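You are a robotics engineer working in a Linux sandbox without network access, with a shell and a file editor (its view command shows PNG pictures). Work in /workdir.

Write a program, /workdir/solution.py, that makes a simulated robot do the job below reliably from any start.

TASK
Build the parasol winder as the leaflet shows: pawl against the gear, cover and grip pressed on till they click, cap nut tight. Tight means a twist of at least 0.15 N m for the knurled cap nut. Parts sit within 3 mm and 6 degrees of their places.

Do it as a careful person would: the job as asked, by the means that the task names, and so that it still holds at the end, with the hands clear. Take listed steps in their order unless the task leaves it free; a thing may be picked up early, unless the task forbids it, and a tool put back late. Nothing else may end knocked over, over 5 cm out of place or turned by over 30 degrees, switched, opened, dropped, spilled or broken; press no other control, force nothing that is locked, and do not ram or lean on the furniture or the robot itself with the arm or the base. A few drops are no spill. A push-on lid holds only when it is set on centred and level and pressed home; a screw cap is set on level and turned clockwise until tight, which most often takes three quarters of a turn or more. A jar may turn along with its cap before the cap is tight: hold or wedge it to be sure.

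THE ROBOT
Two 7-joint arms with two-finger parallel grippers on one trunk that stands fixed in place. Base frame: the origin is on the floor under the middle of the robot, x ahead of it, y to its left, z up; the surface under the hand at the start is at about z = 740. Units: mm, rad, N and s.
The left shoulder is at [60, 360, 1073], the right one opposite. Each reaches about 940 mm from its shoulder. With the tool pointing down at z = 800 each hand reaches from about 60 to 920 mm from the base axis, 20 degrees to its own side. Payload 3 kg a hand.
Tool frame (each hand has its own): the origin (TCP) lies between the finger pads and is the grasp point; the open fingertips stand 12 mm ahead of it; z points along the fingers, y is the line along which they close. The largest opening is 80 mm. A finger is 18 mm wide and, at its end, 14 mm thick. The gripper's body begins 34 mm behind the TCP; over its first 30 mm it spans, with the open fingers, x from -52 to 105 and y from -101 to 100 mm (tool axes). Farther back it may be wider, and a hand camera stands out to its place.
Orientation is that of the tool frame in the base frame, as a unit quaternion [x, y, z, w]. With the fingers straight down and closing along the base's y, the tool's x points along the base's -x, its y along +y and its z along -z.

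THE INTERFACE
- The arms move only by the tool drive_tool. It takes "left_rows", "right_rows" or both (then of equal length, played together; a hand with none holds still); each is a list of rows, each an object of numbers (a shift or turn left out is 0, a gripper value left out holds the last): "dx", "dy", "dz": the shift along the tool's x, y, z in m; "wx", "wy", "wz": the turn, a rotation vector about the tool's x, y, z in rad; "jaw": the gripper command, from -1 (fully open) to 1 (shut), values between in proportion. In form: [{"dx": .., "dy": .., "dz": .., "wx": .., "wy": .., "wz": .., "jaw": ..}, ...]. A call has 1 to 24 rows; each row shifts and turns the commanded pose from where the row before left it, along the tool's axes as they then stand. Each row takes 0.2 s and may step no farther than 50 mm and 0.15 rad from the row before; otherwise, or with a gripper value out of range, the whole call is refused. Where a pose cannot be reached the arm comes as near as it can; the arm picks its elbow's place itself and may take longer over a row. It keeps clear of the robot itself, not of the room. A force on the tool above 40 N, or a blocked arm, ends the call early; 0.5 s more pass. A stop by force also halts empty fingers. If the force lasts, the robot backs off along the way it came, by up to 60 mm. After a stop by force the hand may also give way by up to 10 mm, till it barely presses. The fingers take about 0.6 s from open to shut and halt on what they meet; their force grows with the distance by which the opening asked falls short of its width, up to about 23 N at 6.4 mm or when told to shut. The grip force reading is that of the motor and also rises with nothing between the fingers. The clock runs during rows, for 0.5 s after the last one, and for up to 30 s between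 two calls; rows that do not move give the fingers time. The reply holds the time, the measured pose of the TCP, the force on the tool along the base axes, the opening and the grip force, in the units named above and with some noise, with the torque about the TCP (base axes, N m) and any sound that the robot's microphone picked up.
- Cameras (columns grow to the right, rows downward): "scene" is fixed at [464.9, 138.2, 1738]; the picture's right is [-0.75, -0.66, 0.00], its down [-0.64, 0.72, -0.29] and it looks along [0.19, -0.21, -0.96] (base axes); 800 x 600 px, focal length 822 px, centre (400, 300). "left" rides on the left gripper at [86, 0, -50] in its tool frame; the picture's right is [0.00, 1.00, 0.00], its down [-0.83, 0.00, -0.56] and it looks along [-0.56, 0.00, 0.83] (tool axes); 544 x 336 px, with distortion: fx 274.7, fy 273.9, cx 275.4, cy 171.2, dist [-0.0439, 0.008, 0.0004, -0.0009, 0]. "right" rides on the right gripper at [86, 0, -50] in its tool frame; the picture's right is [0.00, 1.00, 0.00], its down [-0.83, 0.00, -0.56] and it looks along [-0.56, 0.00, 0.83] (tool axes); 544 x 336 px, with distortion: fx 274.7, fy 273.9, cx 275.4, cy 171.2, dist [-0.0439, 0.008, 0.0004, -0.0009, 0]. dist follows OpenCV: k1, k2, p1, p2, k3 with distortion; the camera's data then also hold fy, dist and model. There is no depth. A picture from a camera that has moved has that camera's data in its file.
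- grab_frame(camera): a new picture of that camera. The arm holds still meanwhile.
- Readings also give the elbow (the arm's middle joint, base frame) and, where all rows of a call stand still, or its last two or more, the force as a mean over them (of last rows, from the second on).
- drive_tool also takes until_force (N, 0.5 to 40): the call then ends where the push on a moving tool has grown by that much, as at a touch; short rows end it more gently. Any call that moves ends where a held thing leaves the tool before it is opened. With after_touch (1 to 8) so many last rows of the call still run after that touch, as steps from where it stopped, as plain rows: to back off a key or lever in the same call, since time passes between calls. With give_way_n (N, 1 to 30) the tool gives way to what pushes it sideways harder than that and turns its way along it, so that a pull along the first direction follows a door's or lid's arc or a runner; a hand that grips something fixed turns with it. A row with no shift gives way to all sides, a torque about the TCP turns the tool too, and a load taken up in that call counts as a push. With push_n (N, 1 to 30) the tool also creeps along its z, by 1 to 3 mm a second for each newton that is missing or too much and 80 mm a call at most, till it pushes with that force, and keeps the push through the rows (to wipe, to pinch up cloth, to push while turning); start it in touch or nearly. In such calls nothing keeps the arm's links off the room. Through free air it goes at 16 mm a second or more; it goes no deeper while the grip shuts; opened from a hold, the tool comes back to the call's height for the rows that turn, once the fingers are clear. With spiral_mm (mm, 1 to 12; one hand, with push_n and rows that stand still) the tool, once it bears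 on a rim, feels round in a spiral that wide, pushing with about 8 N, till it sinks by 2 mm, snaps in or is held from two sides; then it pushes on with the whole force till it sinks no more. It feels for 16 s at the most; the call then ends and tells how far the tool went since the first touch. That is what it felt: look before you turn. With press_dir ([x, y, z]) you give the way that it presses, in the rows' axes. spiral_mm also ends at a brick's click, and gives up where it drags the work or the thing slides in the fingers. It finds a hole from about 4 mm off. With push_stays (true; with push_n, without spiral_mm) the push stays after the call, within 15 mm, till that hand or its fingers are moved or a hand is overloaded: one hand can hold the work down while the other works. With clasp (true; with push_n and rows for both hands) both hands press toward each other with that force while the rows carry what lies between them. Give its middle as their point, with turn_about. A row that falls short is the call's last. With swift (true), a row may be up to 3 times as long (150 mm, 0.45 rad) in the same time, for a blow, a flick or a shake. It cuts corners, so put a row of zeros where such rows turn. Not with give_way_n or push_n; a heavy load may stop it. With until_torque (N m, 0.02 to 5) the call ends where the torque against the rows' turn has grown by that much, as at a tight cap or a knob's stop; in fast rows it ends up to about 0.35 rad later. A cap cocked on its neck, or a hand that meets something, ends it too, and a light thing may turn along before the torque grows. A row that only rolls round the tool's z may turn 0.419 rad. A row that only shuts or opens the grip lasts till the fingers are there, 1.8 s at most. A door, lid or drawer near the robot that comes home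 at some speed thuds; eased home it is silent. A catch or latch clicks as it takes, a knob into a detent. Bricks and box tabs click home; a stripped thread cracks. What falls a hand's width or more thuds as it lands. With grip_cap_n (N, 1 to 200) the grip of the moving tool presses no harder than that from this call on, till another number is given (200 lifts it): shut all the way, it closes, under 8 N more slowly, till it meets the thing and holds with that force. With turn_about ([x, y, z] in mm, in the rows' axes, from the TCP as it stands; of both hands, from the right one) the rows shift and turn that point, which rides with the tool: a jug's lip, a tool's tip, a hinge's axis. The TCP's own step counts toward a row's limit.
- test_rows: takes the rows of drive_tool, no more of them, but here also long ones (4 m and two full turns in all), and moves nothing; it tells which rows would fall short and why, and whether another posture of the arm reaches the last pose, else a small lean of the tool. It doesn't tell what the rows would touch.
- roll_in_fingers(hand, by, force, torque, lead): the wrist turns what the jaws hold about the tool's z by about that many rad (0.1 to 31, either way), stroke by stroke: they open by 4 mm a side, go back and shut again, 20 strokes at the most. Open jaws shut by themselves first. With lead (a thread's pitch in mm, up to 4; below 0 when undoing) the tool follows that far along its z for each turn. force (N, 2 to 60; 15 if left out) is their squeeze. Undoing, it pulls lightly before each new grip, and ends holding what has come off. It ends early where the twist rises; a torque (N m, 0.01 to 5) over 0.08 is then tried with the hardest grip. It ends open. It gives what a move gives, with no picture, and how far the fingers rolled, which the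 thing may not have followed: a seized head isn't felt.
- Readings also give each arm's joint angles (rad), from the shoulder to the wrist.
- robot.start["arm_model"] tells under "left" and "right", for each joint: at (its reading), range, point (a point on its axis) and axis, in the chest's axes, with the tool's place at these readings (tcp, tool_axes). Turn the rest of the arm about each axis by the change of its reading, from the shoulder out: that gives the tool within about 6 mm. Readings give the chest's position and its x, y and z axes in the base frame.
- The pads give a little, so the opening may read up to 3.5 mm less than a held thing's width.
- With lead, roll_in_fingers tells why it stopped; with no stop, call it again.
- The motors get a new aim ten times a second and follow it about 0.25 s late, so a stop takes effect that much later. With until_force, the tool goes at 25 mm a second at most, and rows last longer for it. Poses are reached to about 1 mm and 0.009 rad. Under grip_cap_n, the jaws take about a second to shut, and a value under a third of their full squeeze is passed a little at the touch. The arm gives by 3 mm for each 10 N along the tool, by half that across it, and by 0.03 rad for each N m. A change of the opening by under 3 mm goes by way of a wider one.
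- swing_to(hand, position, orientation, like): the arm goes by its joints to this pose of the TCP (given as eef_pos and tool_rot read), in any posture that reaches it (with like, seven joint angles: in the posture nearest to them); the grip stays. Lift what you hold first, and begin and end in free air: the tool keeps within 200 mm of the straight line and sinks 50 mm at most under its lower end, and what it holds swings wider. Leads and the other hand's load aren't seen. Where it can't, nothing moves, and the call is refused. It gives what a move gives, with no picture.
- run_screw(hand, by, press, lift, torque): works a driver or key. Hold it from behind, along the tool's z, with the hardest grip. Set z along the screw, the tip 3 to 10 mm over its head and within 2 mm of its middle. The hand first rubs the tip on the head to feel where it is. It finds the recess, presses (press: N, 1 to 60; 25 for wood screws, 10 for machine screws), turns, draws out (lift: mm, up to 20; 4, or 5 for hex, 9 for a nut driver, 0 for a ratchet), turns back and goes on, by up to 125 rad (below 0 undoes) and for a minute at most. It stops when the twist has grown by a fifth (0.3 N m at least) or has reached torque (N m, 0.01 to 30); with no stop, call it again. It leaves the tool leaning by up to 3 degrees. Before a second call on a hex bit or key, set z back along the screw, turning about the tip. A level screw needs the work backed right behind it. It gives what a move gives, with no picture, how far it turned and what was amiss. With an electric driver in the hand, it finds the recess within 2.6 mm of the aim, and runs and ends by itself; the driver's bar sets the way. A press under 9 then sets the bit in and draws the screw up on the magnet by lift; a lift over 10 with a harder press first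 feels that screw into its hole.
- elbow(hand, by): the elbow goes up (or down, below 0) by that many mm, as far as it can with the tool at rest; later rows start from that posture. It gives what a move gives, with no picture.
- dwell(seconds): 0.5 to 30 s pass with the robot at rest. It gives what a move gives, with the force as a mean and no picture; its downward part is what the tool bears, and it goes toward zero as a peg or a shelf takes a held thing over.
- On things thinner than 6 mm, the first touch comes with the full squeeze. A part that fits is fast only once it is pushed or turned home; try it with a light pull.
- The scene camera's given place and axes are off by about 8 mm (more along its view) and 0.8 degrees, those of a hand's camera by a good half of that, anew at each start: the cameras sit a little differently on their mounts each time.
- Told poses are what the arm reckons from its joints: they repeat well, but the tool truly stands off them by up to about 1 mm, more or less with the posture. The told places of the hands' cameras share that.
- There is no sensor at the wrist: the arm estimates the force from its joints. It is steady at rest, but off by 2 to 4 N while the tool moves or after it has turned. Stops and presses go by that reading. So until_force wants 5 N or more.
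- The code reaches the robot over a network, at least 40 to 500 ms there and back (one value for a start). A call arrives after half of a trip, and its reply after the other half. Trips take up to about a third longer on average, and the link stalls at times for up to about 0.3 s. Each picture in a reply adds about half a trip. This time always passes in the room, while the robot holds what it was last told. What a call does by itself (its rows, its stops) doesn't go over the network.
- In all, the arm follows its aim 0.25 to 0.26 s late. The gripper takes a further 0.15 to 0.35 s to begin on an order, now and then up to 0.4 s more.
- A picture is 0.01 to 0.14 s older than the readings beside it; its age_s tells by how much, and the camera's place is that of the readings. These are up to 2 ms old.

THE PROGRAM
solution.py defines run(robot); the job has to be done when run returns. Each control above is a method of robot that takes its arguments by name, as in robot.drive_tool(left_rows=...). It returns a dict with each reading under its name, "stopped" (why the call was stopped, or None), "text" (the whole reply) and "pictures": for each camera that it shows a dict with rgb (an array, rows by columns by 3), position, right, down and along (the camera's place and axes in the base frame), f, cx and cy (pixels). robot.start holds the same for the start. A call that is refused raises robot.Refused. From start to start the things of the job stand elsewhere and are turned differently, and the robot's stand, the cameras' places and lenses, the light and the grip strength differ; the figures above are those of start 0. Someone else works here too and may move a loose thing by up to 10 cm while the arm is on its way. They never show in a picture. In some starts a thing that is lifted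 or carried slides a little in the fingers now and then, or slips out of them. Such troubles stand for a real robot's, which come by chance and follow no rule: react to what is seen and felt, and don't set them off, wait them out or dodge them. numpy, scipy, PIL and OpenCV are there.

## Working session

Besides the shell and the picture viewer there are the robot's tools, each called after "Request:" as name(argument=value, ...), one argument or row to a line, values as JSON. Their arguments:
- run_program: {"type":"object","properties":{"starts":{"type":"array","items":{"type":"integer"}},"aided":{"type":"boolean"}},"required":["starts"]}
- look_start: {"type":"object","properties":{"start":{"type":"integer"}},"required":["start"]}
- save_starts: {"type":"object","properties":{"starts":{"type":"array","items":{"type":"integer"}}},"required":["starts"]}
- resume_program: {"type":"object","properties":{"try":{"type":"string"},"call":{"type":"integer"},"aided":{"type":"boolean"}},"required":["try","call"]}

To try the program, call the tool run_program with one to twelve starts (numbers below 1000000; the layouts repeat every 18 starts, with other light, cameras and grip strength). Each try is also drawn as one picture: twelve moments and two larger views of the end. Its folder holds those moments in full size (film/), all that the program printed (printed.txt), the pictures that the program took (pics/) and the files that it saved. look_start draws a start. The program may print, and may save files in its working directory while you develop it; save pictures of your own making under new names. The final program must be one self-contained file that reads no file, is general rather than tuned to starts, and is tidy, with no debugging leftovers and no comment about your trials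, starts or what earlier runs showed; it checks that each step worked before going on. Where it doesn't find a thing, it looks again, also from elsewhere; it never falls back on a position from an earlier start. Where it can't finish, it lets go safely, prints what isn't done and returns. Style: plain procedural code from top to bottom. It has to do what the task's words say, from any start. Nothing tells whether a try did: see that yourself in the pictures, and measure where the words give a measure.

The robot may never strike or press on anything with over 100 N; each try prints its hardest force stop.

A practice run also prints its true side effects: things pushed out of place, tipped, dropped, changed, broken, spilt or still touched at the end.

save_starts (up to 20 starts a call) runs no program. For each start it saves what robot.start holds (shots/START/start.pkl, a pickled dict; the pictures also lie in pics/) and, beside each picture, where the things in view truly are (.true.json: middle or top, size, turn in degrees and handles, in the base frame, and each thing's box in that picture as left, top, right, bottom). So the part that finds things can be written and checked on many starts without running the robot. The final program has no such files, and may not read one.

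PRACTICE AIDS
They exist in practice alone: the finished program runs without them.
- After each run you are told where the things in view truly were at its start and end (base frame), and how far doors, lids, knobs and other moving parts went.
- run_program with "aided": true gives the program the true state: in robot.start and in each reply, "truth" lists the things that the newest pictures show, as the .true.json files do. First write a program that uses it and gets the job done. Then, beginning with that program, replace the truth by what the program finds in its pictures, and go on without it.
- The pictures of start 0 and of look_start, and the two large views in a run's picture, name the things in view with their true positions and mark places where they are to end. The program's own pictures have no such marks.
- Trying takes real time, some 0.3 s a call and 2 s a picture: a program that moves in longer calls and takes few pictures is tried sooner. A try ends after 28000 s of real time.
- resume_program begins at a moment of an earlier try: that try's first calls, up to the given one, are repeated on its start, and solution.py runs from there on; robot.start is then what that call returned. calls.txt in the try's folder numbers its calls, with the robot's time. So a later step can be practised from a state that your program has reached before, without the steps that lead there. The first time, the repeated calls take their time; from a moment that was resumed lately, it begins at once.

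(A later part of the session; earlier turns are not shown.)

```bash
cd /workdir/dev; cat x1.py; echo -----; cat x3.py; echo ----; cat common.py sub.py t4.py; ls ../runs; ./show 009_start7 | tail -60 | cut -c1-260
```

```text
def E(tag,h='left'): say(tag,tool(h)[:3,3].round(),'yaw',np.degrees(wrist_yaw(h,tool(h))).round(),'elbow',reading(h,'elbow'),reading(h,'joint angles'))
def experiment():
    h='left'; E('begin')
    for x,y,yaw,pitch in [(550,100,0,0),(550,100,-3.1,0),(550,100,-3.1,.7),(550,100,-1.57,-.8),(550,100,-1.57,0),(450,200,0,0)]:
        go(h,hand_pose((x,y,1000),yaw,pitch),step=30); E('at')
    r=command('elbow',hand=h,by=300); E('raised'); say(r['text'][-300:])
    for x,y,yaw,pitch in [(550,100,1.5,0),(550,100,-4,0),(550,100,1.5,0),(550,100,-4,0),(550,100,0,0)]:
        go(h,hand_pose((x,y,1000),yaw,pitch),step=30); E('at')
    r=command('elbow',hand=h,by=300); E('raised')
    park(h); E('parked')
    h='right'; Lf=world['poses']['leaflet']; cloud=obstacles()
    for v in (230,160,95,):
      for u in (-150,-50,50,150):
        h='left' if carry(Lf,(u,v,0))[1]>0 else 'right'
        take_turn(h)
        best=None
        for d in (125,140,160,190,220):
          for pitch in (-0.6,-0.8,-0.4,-1.0):
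            P=aimed(carry(Lf,(u,v,0)),d,0,pitch)
            if best is None and clearance(P,80,cloud)>=15 and in_reach(h,P,shift(x=-80)@travel_pose(P)): best=P,d,pitch
        if best is None: say('none',u,v); continue
        P=best[0]
        go(h,shift(x=-80)@travel_pose(P),P,step=20); look(h); SH[-1]['uv']=(u,v); E(str((u,v)+best[1:]),h)
        go(h,shift(x=-80)@travel_pose(P),step=20)
-----
def R(tag,pic=False):
    H=world['housing']['right']
    if pic: command('grab_frame',camera='right')
    say(tag,'L',carry(inv(world['housing']['left']),tool('left')[:3,3]).round(1),np.degrees(wrist_yaw('left',tool('left'))).round(1),'w',reading('left','gripper_width'),'Fl',(reading('left','ft_force')@H[:3,:3]).round(1),'Mz',reading('left','moment')[2],'| R',carry(inv(H),tool('right')[:3,3]).round(1)[1],'Fr',(reading('right','ft_force')@H[:3,:3]).round(1),'Mz',reading('right','moment')[2],*((tr('nut'),tr('crank')[-10:],tr('spindle')[-10:]) if pic else ()))
def experiment():
    start = world["housing"]["left"] @ hand_pose((-18, 0, 136), 0.8)
    for k in range(9):
        go('left',start); R('open',True)
        drive('left',[{'jaw':1},STILL]+[{'wz':0.14}]*9,grip_cap_n=200); R('turned'); rest(3); R('rested')
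        open_to('left',38); world['aim']['left']=tool('left')
    for t in (0.2,0.3,0.4):
        go('left',start)
        r=command("roll_in_fingers", hand="left", by=np.pi * 0.6, lead=1.25, torque=t,force=40); R('rolled',True); world['aim']['left']=tool('left')
----
import pickle,sys,glob,json,time,os
for f in sorted(glob.glob('/workdir/dev/p[0-9]*.py')): exec(compile(open(f).read(),f,'exec'))
np.set_printoptions(precision=2,suppress=True,linewidth=190)
DATA={int(d.split('start')[1]):d for d in sorted(glob.glob('/workdir/runs/006*')+glob.glob('/workdir/runs/007*'))}
def load(s):
    sh=pickle.load(open(DATA[s]+'/shots.pkl','rb'))
    T={t['name']:t for p in sh for t in p['truth']}
    return sh,T
def overlay(v,shape,T,S=300,g=.7,others=(),pad=8):
    pts,px,n,o=seen_edges(v,shape,T,others)
    if len(px)==0: return np.zeros((S,S,3),np.uint8)
    c=(px.min(0)+px.max(0))/2; h=np.ptp(px,axis=0).max()/2+pad; s=S/2/h
    M=np.array([[-s,0,S/2+s*c[0]],[0,-s,S/2+s*c[1]]])
    a=cv2.warpAffine((255*(v['rgb']/255)**g).astype('u1'),M,(S,S),flags=cv2.INTER_CUBIC)
    for p,oo in zip(px@M[:,:2].T+M[:,2],o): cv2.circle(a,(int(p[0]*8),int(p[1]*8)),5,(0,255,0) if oo else (255,0,255),-1,cv2.LINE_AA,3)
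    return a
def sheet(t,n,out='/tmp/m.png'):
    t=list(t)+[np.zeros_like(t[0])]*(-len(t)%n)
    cv2.imwrite(out,np.vstack([np.hstack(t[i:i+n]) for i in range(0,len(t),n)])[...,::-1])
def label(a,s):
    a=np.ascontiguousarray(a); cv2.putText(a,s,(2,12),0,.42,(0,0,0),3); cv2.putText(a,s,(2,12),0,.42,(255,255,0),1); return a
NAMES={'bush':'small white bush','spindle':'winder spindle','spool':'cord spool','gear':'brass ratchet gear','pawl':'red pawl','spacer':'spacer sleeve','cover':'beige winder cover','crank':'crank arm','nut':'knurled cap nut','grip':'grey crank grip'}
class RB:
    def __init__(s,st): s.start=st
def snap(run,n):
    W=pickle.load(open(f'/workdir/runs/{run}/w{n}.pkl','rb')); world.clear(); world.update(W); world['robot']=RB(W['start'])
def shots(run):
    sh=pickle.load(open(f'/workdir/runs/{run}/shots.pkl','rb')); M={p['hand']:p['mount'] for p in sh}
    return sh
def view_of(p,hold=0): return dict(make_view(p,p['w']+8*hold,world['mount'][p['hand']]),hand=p['hand'])
def L(P):
    P=inv(world['poses']['housing'])@P
    return f'{P[:3,3].round(1)} yaw {np.degrees(yaw_of(P)):.1f} lean {np.degrees(np.arcsin(P[:2,2].clip(-1,1))).round(1)}'
def sub(f,*pairs):
    f='/workdir/dev/'+f; s=open(f).read()
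    for a,b in zip(pairs[::2],pairs[1::2]):
        assert a in s,a
        s=s.replace(a,b)
    open(f,'w').write(s)
def redef(f,name,text):
    import re
    f='/workdir/dev/'+f; s=open(f).read(); a=s.index('def '+name+'('); m=re.search(r'\n\n\n(?=\S)',s[a:])
    open(f,'w').write(s[:a]+text.strip('\n')+(s[a+m.start():] if m else '\n'))
exec(open('dev/common.py').read())
P={**pickle.load(open('dev/partsA.pkl','rb')),**pickle.load(open('dev/partsB.pkl','rb'))}
class R: pass
def setup(s):
    T={}
    for f in glob.glob(f'shots/{s}/pics/*.true.json')+glob.glob(f'shots/{s+18}/pics/*.true.json'):
        j=json.load(open(f))
        for t in (j if isinstance(j,list) else [v for v in j.values() if isinstance(v,list) and v and isinstance(v[0],dict)][0] if any(isinstance(v,list) and v and isinstance(v[0],dict) for v in j.values()) else []): T.setdefault(t['name'],t)
    r=R(); r.start=pickle.load(open(f'shots/{s}/start.pkl','rb')); world.update(robot=r,done=[])
    H=shift(*T['winder housing']['centre'][:2],751.3)@turn(z=-np.pi/2); world['poses']={n:H for n in FIXED}
    l=T.get('winder leaflet')
    world['poses']['leaflet']=shift(*l['centre'])@turn(z=np.radians(l['yaw']))@shift(0,-100,-132)@turn(x=LEAFLET_SLOPE) if l else H@shift(0,200,-10)@turn(x=LEAFLET_SLOPE)
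    for n in ORDER:
        t=T[NAMES[n]]; c=np.array(t['centre'],float); z=H[2,3]-10.6*(c[2]-SHAPES[n]['middle'][2]<745)
        world['poses'][n]=P[s][n] if s in P else set_down(n,turn(z=np.radians(t['yaw'])),c,z)
    return H
if __name__=='__main__':
  for s in map(int,sys.argv[1:]):
    H=setup(s); o=[]; t0=time.time()
    for n in ORDER:
        seat,entry,free=SEATS[n]
        pl=plan_fitting(n)
        if pl is None:
            pl=plan_setting_down(n)
            if pl is None: o.append(f'{n} NONE {world["poses"][n][:3,3]} {np.degrees(yaw_of(world["poses"][n])):.0f}')
            else:
                h,g,goal=pl['hand'],pl['grasp'],pl['goal']; op=pl['opening']-pl['width']; Q=world['poses'][n]
                o.append(f'STAGE {n} z{g[2,3]-12:.0f} {h[0]} p{tilt_of(g@DOWN):.1f} pick {tilt_of(Q@g@DOWN):.1f} o{op:.0f} rest{tilt_of(goal):.1f} {goal[:2,3].round()}'); world['poses'][n]=set_down(n,turn(z=yaw_of(goal)),carry(goal,SHAPES[n]['middle']),ground(goal[:3,3])); pl=plan_fitting(n)
                if pl is None: o.append('STILL NONE')
        if pl:
            h,g,goal=pl['hand'],pl['grasp'],pl['goal']; op=pl['opening']-pl['width']; Q=world['poses'][n]; k=len(outlooks(h,carry(Q,SHAPES[n]['middle']),wrist_yaw(h,Q@g)))
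            if k<2 or tilt_of(g@DOWN)>.05 or op<9 or n=='crank': o.append(f'{n[:3]} z{g[2,3]-12:.0f} {h[0]} p{tilt_of(g@DOWN):.1f} y{np.degrees(wrist_yaw(h,goal@g)):.0f} o{op:.0f}'.replace(' p0.0','').replace(' o14','')+(' VIEWS%d'%k if k<2 else ''))
        world['poses'][n]=H@seat
    print(s,' | '.join(o),round(time.time()-t0),flush=True)
002_start10
003_start12
005_start2
006_start0
006_start2
006_start5
007_start1
007_start13
007_start16
007_start17
007_start2
007_start3
007_start4
007_start6
007_start8
007_start9
008_start11
008_start12
008_start16
008_start7
009_start11
009_start12
009_start13
009_start2
009_start5
009_start7
010_start12
011_start2
012_start7
013_start7
014_start7grep: runs/009_start7/printed.txt: No such file or directory
```

View /workdir/start0/pics/000_scene.png

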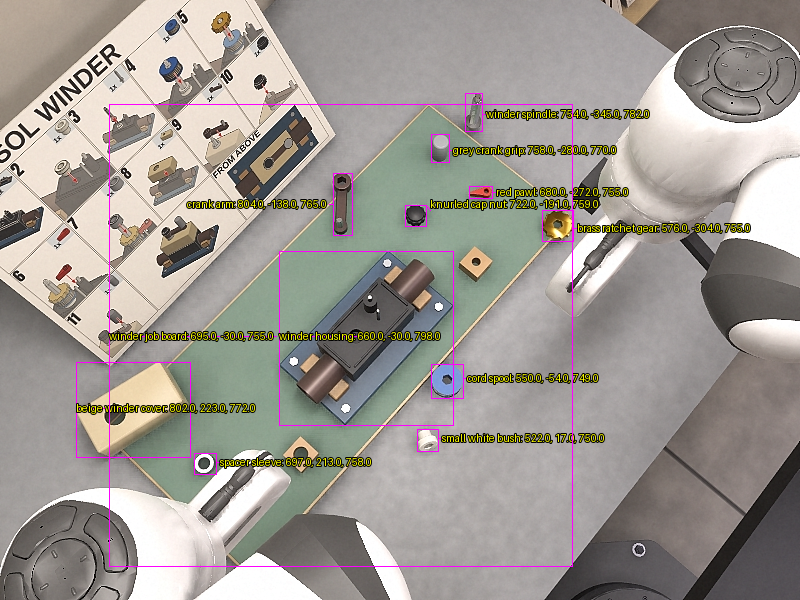

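```bash
cd /workdir; dev/show 009_start7 | grep -v "  nut <\|^nut <\|roll\|tighten_nut" | tail -75 | cut -c1-280
```

```text
== spindle call 193 t 339.4
search spindle 0.49 [344. -4.5 31.3] yaw 115.8 lean [-0. -0.1] <spindle 344,-7 z-11 y176 t0>
pick spindle right z 60.0 pitch 0.0 yaws 25.0 90.0 open 14
picked [-0.8 0.7 0. ] [ 0.2 -0.1 -0.1] w 10.5 ag 0.55
inhand [ 0.4 -1. -2.1] [ 0.2 0.2 -0.7] ag 0.43 [-16.2 1.3 78.8] yaw -179.1 lean [-0.2 -0.5] <spindle -18,1 z76 y240 t0>
# 215 [attempt, insert] r [-20. 1.1 107.6] F [ 1.9 -2. -0.6] w 10.5 [TOUCH]
# 216 [insert, press] r [-20.2 2.2 106.9] F [-4.1 1.5 3. ] w 10.5 [went: [1.3, 0.5, -0.7]]
CHECK spindle 0.9 [-18. 0.9 48.3] yaw 177.6 lean [-0. -0.2] ag 0.44 <spindle -18,1 z47 y239 t0>
== spool call 227 t 420.0
search spool 0.41 [-273.1 29. 9.8] yaw 92.9 lean [-0.1 0. ] <spool -273,29 z0 y212 t0>
pick spool left z 24.0 pitch 0.0 yaws -46.0 -79.0 open 14
picked [ 0.7 0.4 -1.1] [-0.3 0.1 0. ] w 36.0 ag 0.59
inhand [ 0.1 -1.5 -0.2] [-0.1 -0.1 0.1] ag 0.52 [-17.1 -0. 144.3] yaw 57.7 lean [-0.6 -0.2] <spool -18,0 z143 y177 t0>
CHECK spool 0.5 [-18.5 0.1 67.5] yaw 58.3 lean [-0.5 -1.4] ag 0.52 <spool -19,0 z67 y177 t0> [-18.4 0.1 122.2] yaw 176.7 lean [-0. 0.1] <spindle -19,0 z47 y237 t0>
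== gear call 261 t 485.5
search gear 0.48 [ 177.5 -233.3 -7.3] yaw 138.6 lean [-0.1 0. ] <gear 176,-234 z-11 y198 t0>
pick gear right z 16.0 pitch 0.0 yaws 93.0 75.0 open 14
picked [-0.2 -0.1 0.6] [-0. -0. 0.2] w 37.4 ag 0.56
inhand [-1.1 -0.6 -0.4] [-0. 0.8 -0.2] ag 0.46 [-18.7 -0.3 143.4] yaw 117.2 lean [-0.6 -0. ] <gear -19,0 z143 y177 t0>
CHECK gear 0.1 [-19. -0.1 85.1] yaw 116.7 lean [-0.5 0.5] ag 0.44 <gear -19,0 z85 y177 t0> [-18.7 -0.1 122.1] yaw 176.4 lean [ 0. -0.] <spindle -19,0 z47 y237 t0>
== pawl call 294 t 550.9
search pawl 0.42 [211.8 37.3 4.6] yaw 140.8 lean [ 0. -0.] <pawl 212,36 z0 y141 t0>
pick pawl right z 14.0 pitch 0.0 yaws 50.0 139.0 open 14
picked [0. 0.1 0.3] [-0. -0.1 0.1] w 12.9 ag 0.62
inhand [-0.1 -1.1 -2. ] [-0. 0.2 2.7] ag 0.34 [ 15.8 4.8 108.5] yaw -133.9 lean [-0.2 -0.5] <pawl 14,4 z106 y225 t1>
# 315 [attempt, insert] r [20.3 13.7 98.6] F [ 3. -2.2 1.1] w 12.9 [TOUCH]
CHECK pawl -0.5 [20.4 11.1 84.8] yaw -151.4 lean [-0.1 0. ] ag 0.59 <pawl 13,7 z85 y210 t0> [-19.4 0.4 122. ] yaw 178.3 lean [0.1 0.4] <spindle -19,1 z47 y238 t0> <gear -20,1 z85 y178 t0>
== spacer call 329 t 615.3
search spacer 0.27 [ 54.5 114.4 7. ] yaw 88.3 lean [0. 0.] <spacer 55,114 z0 y31 t0>
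detect spacer [ 54.5 114.4 7. ] yaw 87.3 lean [0. 0.] [0.27] <spacer 55,114 z0 y31 t0>
Trying again: the spacer is not where it was seen.
== spacer call 341 t 637.3
search spacer 0.32 [ 54.3 114.4 6.9] yaw 91.7 lean [0. 0.] <spacer 55,114 z0 y31 t0>
pick spacer right z 16.0 pitch 0.0 yaws 145.0 83.0 open 13
picked [-0.1 -0. 0.4] [ 0. -0.1 0.1] w 21.7 ag 0.46
inhand [-1.2 -0.6 -0.4] [-0. -0.1 -0.3] ag 0.54 [-19.5 -0.2 143.6] yaw 30.7 lean [ 0.1 -0.2] <spacer -19,0 z143 y331 t0>
CHECK spacer 0.6 [-18.9 -0. 93.6] yaw 30.2 lean [ 0.1 -1.5] ag 0.57 <spacer -19,0 z93 y330 t0> [-19.1 0.2 121.9] yaw 177.9 lean [0.2 0.3] <spindle -19,1 z47 y238 t0>
== cover call 374 t 702.4
search cover 0.43 [-176.6 131.3 21.8] yaw -169.1 lean [-0.3 -0.1] <cover -177,131 z0 y191 t0>
pick cover left z 46.0 pitch 0.17 yaws 101.0 -90.0 open 14
picked [-0.3 -0.1 0. ] [0. 0.1 0.1] w 57.7 ag 0.65
inhand [-1. -0.1 -1.4] [ 0.1 -0.2 -1.6] ag 0.32 [ 1. 2. 143.9] yaw 2.1 lean [-0.3 -0.5] <cover 1,1 z142 y0 t0>
# 398 [attempt, insert] l [ -6.1 -1. 107.2] F [-2.3 -0.5 2. ] w 57.7 [TOUCH]
# 399 [insert, press] l [ -4.3 -0.4 102.2] F [-1.9 -0.9 2.5] w 57.7 [went: [0.9, -2.2, -4.7], heard: snap, SANK]
# 400 [attempt, press] l [ -4.2 -0.2 102.2] F [-10.1 5.7 23.9] w 57.7 []
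CHECK cover -0.2 [-17.9 -0. 55.8] yaw -0.0 lean [-0.4 -0.4] ag 0.54 <cover -0,0 z56 y0 t0> [-19.1 0.2 121.9] yaw -179.3 lean [0.3 0.3] <spindle -19,0 z47 y238 t0>
== crank call 411 t 785.2
search crank 0.27 [-41. 108.5 13.5] yaw 19.4 lean [-0.1 -0. ] <crank -41,108 z0 y19 t0>
detect crank [-41. 108.5 13.5] yaw 19.4 lean [-0.1 -0. ] [0.27] <crank -41,108 z0 y19 t0>
Trying again: the crank is not where it was seen.
== crank call 424 t 813.4
search crank 0.29 [-41. 108.7 13.5] yaw 19.4 lean [-0.1 -0. ] <crank -41,108 z0 y19 t0>
pick crank left z 23.0 pitch 0.0 yaws -151.0 -171.0 open 14
picked [-0.8 0.1 -0.2] [-0.2 -0.1 0. ] w 22.8 ag 0.55
inhand [-0.8 -0. -0.9] [-0.2 1. 0.8] ag 0.47 [ 11.1 1. 143.7] yaw -0.0 lean [-0.2 -1.1] <crank 11,1 z142 y359 t2>
CHECK crank 0.1 [-18.9 0.6 107.1] yaw -0.9 lean [ 1.7 -0.3] ag 0.56 <crank 10,0 z105 y359 t2> [-19. 0.4 121.9] yaw -179.3 lean [0.3 0.4] <spindle -19,1 z47 y238 t0>
== nut call 457 t 874.4
search nut 0.36 [156.7 74. 7.1] yaw 98.4 lean [-0. -0.] <nut 157,73 z0 y62 t0>
pick nut right z 14.0 pitch 0.0 yaws 152.0 54.0 open 14
picked [ 0.2 -0.1 -0.7] [-0. -0. 0.1] w 24.5 ag 0.48
inhand [-0.6 -0.6 0.2] [ 0. 0.4 -3.7] ag 0.34 [-19.1 0.1 143.7] yaw 4.2 lean [-0.4 0.2] <nut -19,0 z143 y337 t0>
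# 479 [attempt, insert] r [-19.6 0.8 145.2] F [-0.3 2.5 1.1] w 24.5 [TOUCH]
CHECK nut 0.4 [-17.8 1.7 123.4] yaw -5.2 lean [0.4 0.9] ag 0.47 <nut -18,1 z123 y246 t0> [-19. 0.4 121.9] yaw -179.3 lean [0.3 0.4] <spindle -18,1 z47 y233 t0>
== grip call 642 t 1456.4
search grip 0.31 [222.5 90. 17.6] yaw 92.9 lean [-0. -0.1] <grip 223,87 z0 y230 t0>
pick grip right z 26.0 pitch 0.0 yaws 63.0 60.0 open 14
picked [-0.6 -0.5 -0.6] [-0.3 -0.1 -0.1] w 21.3 ag 0.33
inhand [ 1.3 -0.6 1.3] [-0.1 -0.2 0.1] ag 0.26 [ 44.3 -1.5 145.9] yaw 90.1 lean [-0.1 -0.1] <grip 42,-1 z148 y226 t0>
# 663 [attempt, insert] r [ 40.7 1.7 157.5] F [ 0.5 -1.1 -0.9] w 21.3 [TOUCH]
!! MOVED crank arm [662.0, 10.0, 872.0] [663.0, 6.0, 870.0] 4 call 664 [attempt, insert, press]
!! MOVED knurled cap nut [662.0, 39.0, 882.0] [663.0, 34.0, 882.0] 4 call 664 [attempt, insert, press]
# 664 [insert, press] r [ 46.3 3.1 138. ] F [ 1.2 -5.8 7.9] w 21.3 [went: [0.8, -5.1, -4.3], heard: snap, pop]
# 665 [attempt, press] r [ 47.1 5.3 137. ] F [-0.8 -8.9 24.6] w 21.3 []
CHECK grip -1.1 [ 43.1 2.1 115.9] yaw 90.3 lean [-0.6 3.6] ag 0.44 <grip 42,4 z116 y225 t1> [-19. 0.4 121.9] yaw -179.3 lean [0.3 0.4] <spindle -18,1 z47 y237 t1>
END [bush, spindle, spool, gear, pawl, spacer, cover, crank, nut, grip] <bush -19,1 z45 y286 t0> <spindle -18,1 z47 y237 t1> <spool -19,1 z67 y175 t1> <gear -18,1 z85 y171 t0> <pawl 13,7 z85 y210 t0> <spacer -18,0 z93 y324 t1> <cover -0,0 z57 y0 t0> <crank 11,2 z106 y3 t1> <nut -
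```

```bash
cd /workdir; dev/show 013_start7 | cut -c1-200 | tail -32; tail -30 runs/013_start7/solution.py 2>/dev/null | cut -c1-300; ls runs/013_start7
```

```text
Traceback (most recent call last):
  File "solution.py", line 1235
    if pic: command(grab_frame,camera=right)
                                                ^
IndentationError: unindent does not match any outer indentation level
def run(robot):
    t0=time.time()
    try: _run(robot)
    except Exception: say(traceback.format_exc())
    say('END',world['fitted'],*[tr(n) for n in ORDER],round(time.time()-t0))
    pickle.dump(SH,open('shots.pkl','wb')); pickle.dump(JL,open('joints.pkl','wb')); print('\n'*3000)

import base64,zlib
SNAP=pickle.loads(zlib.decompress(base64.b64decode(b'eJzNmHlcE8cewAOEy4oHtjwLaONBpWopBQ9EyiygrkrxRsULl2RhAyGJOUAQNMgN8UkxHmi9oYJW0IeCeDDBo2pVpFXrAV481KegULXUA/BtsrsBgsT88d7n4/4Bk9/vNzPf+R0zO6tgr7ccyNI+8SpnpckcleZfH2kkJhBwogm+DOeEyKWEVsoWYpG46j1KpQUXF8okuGqxyhlFknZoh0MRPwXdSHfWNnAlW8qPpa08WLRS13Bn0VZ
def R(tag,pic=False):
     H=world['housing']['right']
    if pic: command('grab_frame',camera='right')
    say(tag,'L',carry(inv(world['housing']['left']),tool('left')[:3,3]).round(1),np.degrees(wrist_yaw('left',tool('left'))).round(1),'w',reading('left','gripper_width'),'Fl',(reading('left','ft_force')@H[:3,:3]).round(1),'Mz',reading('left','moment')[2],'| R',carry(inv(H),tool('right')[:3,3]).round(
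def experiment():
    start = world["housing"]["left"] @ hand_pose((-18, 0, 136), 0.8)
    for k in range(9):
        go('left',start); R('open',True)
        drive('left',[{'jaw':1},STILL]+[{'wz':0.14}]*9,grip_cap_n=200); R('turned'); rest(3); R('rested')
        open_to('left',38); world['aim']['left']=tool('left')
    for t in (0.2,0.3,0.4):
        go('left',start)
        r=command("roll_in_fingers", hand="left", by=np.pi * 0.6, lead=1.25, torque=t,force=40); R('rolled',True); world['aim']['left']=tool('left')

class Proxy:
    def __init__(s,r,st): s.r=r; s.start=dict(r.start,**st)
    def __getattr__(s,n): return getattr(s.r,n)
def _run(robot):
    st=SNAP.pop('start'); world.update(SNAP); world.update(robot=Proxy(robot,st),reply=robot.start)
    world['aim']={h:tool(h) for h in HANDS}
    experiment()
calls.txt
film
film.png
printed.txt
solution.py
```

```bash
cd /workdir; dev/show 012_start7 | cut -c1-220 | tail -42; grep -n -A32 '^def R(' runs/012_start7/solution.py | cut -c1-220; dev/show 014_start7 | cut -c1-220 | head -20
```

```text
[ 313. 306. 1272.3] [ 0.05 0.69 0.52 1.66 -0.41 0.9 -1.93]
!! MOVED knurled cap nut [733.0, -137.0, 759.0] [661.0, 38.0, 882.0] 0 call 458 []
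# 458 [] l [-18.7 0.6 136.4] F [-1.2 -1.4 0.4] w 39.5 [left hand out of reach, approached as far as the arm can: row 1]
[ 303. 285. 1278.9] [ 0.18 0.65 0.36 1.67 -0.27 0.87 -2. ]
open L [-16.9 -0.3 135.9] -44.0 w 39.5 Fl [ 1.9 -0.8 1.1] Mz 0.0 | R 1.9 Fr [ 2.6 -0.7 -0.7] Mz -0.06 <nut -18,1 z123 y3 t0> 106 y0 t0> 7 y235 t0>
shut L [-17.1 -0.2 136. ] -44.0 w 24.5 Fl [-0.5 -1.1 0.7] Mz 0.09 | R 1.9 Fr [ 4.3 -0.5 -2. ] Mz -0.04
turn L [-17.4 -0.6 135.7] -115.8 w 24.5 Fl [0.7 1.2 1.6] Mz 0.09 | R 1.5 Fr [ 1.9 -3.3 2. ] Mz -0.08 <nut -17,0 z123 y290 t1> 106 y1 t1> 7 y235 t1>
opened L [-17.4 -0.5 135.7] -116.1 w 38.5 Fl [0.7 0.1 2.1] Mz -0.02 | R 1.9 Fr [ 2.4 -1.7 0.3] Mz -0.18
open L [-18.1 0.3 136.1] -44.0 w 38.5 Fl [-1. -1.7 0.4] Mz -0.16 | R 1.9 Fr [-0.5 0.9 -2.3] Mz -0.02 <nut -17,1 z123 y291 t0> 106 y1 t0> 7 y235 t0>
shut L [-18. 0.3 136.1] -44.0 w 24.8 Fl [-1.2 -1.6 0.1] Mz -0.14 | R 1.9 Fr [-1. 0.1 -2.7] Mz -0.12
turn L [-17.7 0.4 136.1] -55.9 w 24.8 Fl [-0.3 1.4 1. ] Mz 0.07 | R 1.2 Fr [ 1.7 -2.6 -0.1] Mz -0.02 <nut -17,1 z123 y279 t1> 6 y359 t1> 7 y234 t1>
turn L [-18.1 0.8 136. ] -68.0 w 24.8 Fl [-1. 1.4 1.8] Mz 0.16 | R 0.7 Fr [ 2.8 -5. 0.9] Mz -0.16
turn L [-19.1 1.2 136.1] -79.8 w 24.5 Fl [-1.3 2.1 1.2] Mz 0.04 | R 1.0 Fr [ 1.2 -5.1 -1.3] Mz -0.19 <nut -17,2 z122 y266 t1> 5 y358 t1> 7 y232 t1>
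turn L [-19. 1. 136.1] -91.9 w 24.5 Fl [-0.7 1.7 0.9] Mz 0.03 | R 1.1 Fr [ 2.6 -4.9 -1.2] Mz -0.14
turn L [-18.9 1.1 136. ] -104.0 w 24.5 Fl [-0.8 2.1 2. ] Mz -0.17 | R 0.9 Fr [ 3. -4.8 0. ] Mz -0.1 <nut -16,1 z122 y242 t1> 5 y359 t1> 7 y232 t1>
turn L [-18.8 1.2 136. ] -115.9 w 24.5 Fl [-0.5 2.7 1.5] Mz 0.04 | R 0.9 Fr [ 1.6 -4. 0.4] Mz -0.09
opened L [-17.9 0.7 136. ] -116.5 w 38.5 Fl [ 1.5 -2.2 0.9] Mz -0.13 | R 1.9 Fr [-0.9 -1.3 -0.4] Mz -0.04
open L [-17.7 -0.8 136.2] -43.9 w 38.5 Fl [-0.5 -0.7 0.2] Mz 0.0 | R 2.0 Fr [ 1.1 -2.3 -1.8] Mz -0.05 <nut -17,1 z122 y232 t0> 106 y0 t0> 7 y234 t0>
shut L [-18.1 -0.7 136.3] -43.9 w 24.8 Fl [-1.8 -0.2 -0.8] Mz 0.02 | R 2.0 Fr [ 2.8 -1.9 0.6] Mz -0.06
turn L [-18.7 0.1 136.4] -49.5 w 24.5 Fl [-2.8 1.9 0.6] Mz 0.07 | R 1.0 Fr [ 4.3 -1.9 0.6] Mz 0.21 <nut -17,2 z122 y231 t1> 6 y359 t1> 7 y232 t1>
turn L [-19.2 0.4 136.4] -55.3 w 24.5 Fl [-2.2 1.6 1. ] Mz 0.11 | R 0.8 Fr [ 2.6 -4.7 0.3] Mz 0.05
turn L [-19.3 0.4 136.4] -61.4 w 24.5 Fl [-2.5 3. 1.8] Mz 0.15 | R 0.7 Fr [ 2.1 -4.8 0.6] Mz -0.1 <nut -16,2 z122 y223 t1> 5 y358 t1> 7 y231 t1>
turn L [-19.5 0.4 136.2] -67.7 w 24.5 Fl [-3.7 3.5 -0.7] Mz 0.21 | R 0.7 Fr [ 2.6 -5. -2.1] Mz -0.01
opened L [-19.6 0.5 136.2] -67.6 w 38.5 Fl [ 0.8 -0.6 0.9] Mz 0.04 | R 1.8 Fr [ 0. -1.1 -0.7] Mz -0.16
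open L [-16.9 -1.1 135.7] -44.4 w 38.5 Fl [ 0.7 -0.2 0.3] Mz 0.13 | R 1.8 Fr [ 0.8 -0.7 -1.4] Mz -0.12 <nut -17,1 z122 y219 t1> 6 y359 t1> 7 y233 t1>
# 512 [] l [-18. -0.4 136. ] F [-2. 2.5 2.8] w 24.8 [the torque grew by the amount asked; the commanded pose is now the measured one]
until L [-18. -0.3 136. ] -45.9 w 24.8 Fl [-1.8 -2.3 1.9] Mz 0.03 | R 0.5 Fr [-0.1 -0. 0.5] Mz -0.07 <nut -16,0 z122 y218 t1> 5 y359 t1> 7 y233 t1>
# 517 [] l [-18.1 1.1 136.4] F [-0.7 -0.2 0.4] w 39.5 [fingers rolled: 0.035, strokes: 2, stopped: the twist at the wrist rose to the torque asked for] Fr [-1.2 0.5 -1. ] M [ 0.02 -0.15 -0.18]
time_s: 1316.9 left_eef_pos: [661.6, 37.7, 887.4] left_tool_rot: [0.415, 0.91, -0.003, -0.002] left_ft_force: [-0.7, -0.2, 0.4] left_mean force: [-0.72, -0.85, 0.32] left_moment: [0.02, -0.15, -0.18] left_gripper_width: 
rolled L [-18.1 1.1 136.4] -49.0 w 39.5 Fl [ 0.4 -1. -0.1] Mz -0.14 | R 0.4 Fr [ 0.2 -0.8 -0.8] Mz -0.1 <nut -16,1 z122 y210 t1> 5 y358 t1> 7 y233 t1>
END [bush, spindle, spool, gear, pawl, spacer, cover, crank] <bush -18,0 z45 y294 t1> <spindle -17,1 z47 y233 t1> <spool -17,0 z66 y170 t1> <gear -18,0 z85 y172 t0> <pawl 14,6 z85 y219 t0> <spacer -17,0 z92 y320 t1> <cov
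1233:def R(tag,pic=False):
1234-    r=rest(2); H=world['housing']['right']
1235-    if pic: command('grab_frame',camera='right')
1236-    say(tag,'L',carry(inv(world['housing']['left']),tool('left')[:3,3]).round(1),np.degrees(wrist_yaw('left',tool('left'))).round(1),'w',reading('left','gripper_width'),'Fl',(reading('left','ft_force')@H[:3,:3]).rou
1237-def experiment():
1238-    start = world["housing"]["left"] @ hand_pose((-18, 0, 136), 0.8)
1239-    say(reading('left','elbow'),reading('left','joint angles'))
1240-    command('elbow',hand='left',by=100); world['aim']['left']=tool('left')
1241-    say(reading('left','elbow'),reading('left','joint angles'))
1242-    for k in range(3):
1243-        go('left',start); R('open',True)
1244-        drive('left',[{'jaw':1},STILL],grip_cap_n=200); R('shut')
1245-        for j in range((1,6,4)[k]):
1246-            drive('left',[{'wz':0.105}]*(12,2,1)[k]); R('turn',j%2==0)
1247-        open_to('left',38); world['aim']['left']=tool('left'); R('opened')
1248-    go('left',start); R('open',True)
1249-    drive('left',[{'jaw':1},STILL]); r=drive('left',[{'wz':0.03}]*24,until_torque=0.2); R('until',True)
1250-    open_to('left',38); world['aim']['left']=tool('left'); go('left',start)
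1251-    r=command("roll_in_fingers", hand="left", by=np.pi * 0.6, lead=1.25, torque=0.2,force=40); say(r['text'][:300]); R('rolled',True)
1252-
1253-class Proxy:
1254-    def __init__(s,r,st): s.r=r; s.start=dict(r.start,**st)
1255-    def __getattr__(s,n): return getattr(s.r,n)
1256-def _run(robot):
1257-    st=SNAP.pop('start'); world.update(SNAP); world.update(robot=Proxy(robot,st),reply=robot.start)
1258-    world['aim']={h:tool(h) for h in HANDS}
1259-    experiment()
!! MOVED knurled cap nut [733.0, -137.0, 759.0] [661.0, 38.0, 882.0] 0 call 458 []
open L [-18.2 0.1 135.8] -43.9 w 39.5 Fl [-1.3 -0.7 0.3] Mz 0.03 | R 1.9 Fr [ 1.4 -1. 0.8] Mz -0.17 <nut -18,1 z123 y3 t0> 106 y0 t0> 7 y238 t0>
turned L [-18.4 0.4 135.7] -115.9 w 24.5 Fl [2.4 3. 1.2] Mz 0.01 | R 1.3 Fr [ 1.5 -3.5 -1.6] Mz 0.01
rested L [-18.3 0.1 135.7] -115.9 w 24.5 Fl [2.1 1.4 1. ] Mz -0.06 | R 1.7 Fr [ 2.5 -2.7 -0.7] Mz 0.04
open L [-18.1 -0. 136.2] -44.2 w 38.5 Fl [-0.4 -1.6 -0.7] Mz -0.03 | R 1.8 Fr [-0.1 -1.8 0.4] Mz -0.19 <nut -18,1 z123 y291 t0> 106 y0 t0> 7 y238 t0>
turned L [-19. 1.5 136.2] -115.8 w 24.5 Fl [-1.4 2.7 1. ] Mz 0.16 | R -0.1 Fr [ 2.5 -5.9 0.5] Mz 0.05
rested L [-18.7 1.3 136.1] -116.2 w 24.5 Fl [-1.7 2.5 2. ] Mz 0.03 | R 0.8 Fr [ 4.6 -5.5 -0.3] Mz -0.2
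open L [-18.2 0.3 136.2] -44.0 w 38.5 Fl [-0.7 -0.5 0.6] Mz 0.08 | R 2.0 Fr [-0.1 -0.9 -1.7] Mz -0.2 <nut -17,1 z122 y231 t0> 106 y0 t0> 7 y238 t0>
turned L [-18.9 2. 136.4] -115.3 w 24.8 Fl [1.2 5.2 1.8] Mz 0.29 | R -1.5 Fr [ 2.1 -9.2 0.1] Mz -0.03
rested L [-18.6 0.9 136.3] -115.8 w 24.8 Fl [1. 3.3 0.3] Mz -0.08 | R 0.4 Fr [ 1.7 -6.2 -0.6] Mz -0.2
open L [-18.2 -0. 135.7] -44.0 w 37.8 Fl [-1.3 -1.8 0.8] Mz 0.01 | R 1.7 Fr [ 2. -1.8 1.5] Mz -0.26 <nut -17,2 z122 y206 t1> 6 y359 t1> 7 y238 t0>
turned L [-19.4 2.7 134.7] -115.0 w 24.8 Fl [1.3 5.2 1.3] Mz 0.33 | R -2.0 Fr [ 1.6 -10.2 -1.1] Mz -0.17
rested L [-19.1 1.5 134.6] -115.8 w 24.8 Fl [1.6 4.1 0.8] Mz -0.09 | R 0.4 Fr [ 0.3 -6. -1.5] Mz -0.07
open L [-17.2 -1.5 137.1] -44.5 w 38.8 Fl [-0.9 -0.6 0.5] Mz -0.12 | R 1.9 Fr [-0.5 -2.6 2.3] Mz -0.25 <nut -17,2 z122 y175 t1> 6 y359 t1> 7 y238 t0>
turned L [-18.1 -0.2 136.9] -116.2 w 24.8 Fl [1.5 4.6 3.4] Mz 0.06 | R 0.2 Fr [ 0.1 -5.9 0.9] Mz -0.3
rested L [-18.2 -0.4 136.8] -116.4 w 24.8 Fl [0.7 2.6 2.4] Mz 0.02 | R 0.4 Fr [-0.3 -3.3 0.5] Mz -0.07
open L [-18. -0.5 136.1] -44.0 w 37.8 Fl [-0.2 -1.1 1.3] Mz 0.01 | R 1.9 Fr [ 0. -1.6 0.1] Mz -0.08 <nut -17,1 z122 y161 t1> 106 y0 t1> 7 y238 t0>
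turned L [-18.5 0.9 136.1] -115.7 w 24.8 Fl [0.9 2.9 1.3] Mz -0.02 | R 0.1 Fr [ 2.1 -5.6 -1.3] Mz -0.09
rested L [-18.9 0.7 136. ] -115.8 w 24.8 Fl [ 1.7 2.9 -0.1] Mz -0.12 | R 0.4 Fr [ 1.1 -5.8 1. ] Mz -0.13
open L [-17.3 -1.3 135.5] -44.6 w 37.8 Fl [-0.4 -1.2 -0.1] Mz 0.2 | R 1.9 Fr [2. 0.7 1.5] Mz 0.04 <nut -17,0 z122 y160 t1> 105 y0 t1> 7 y238 t0>
```

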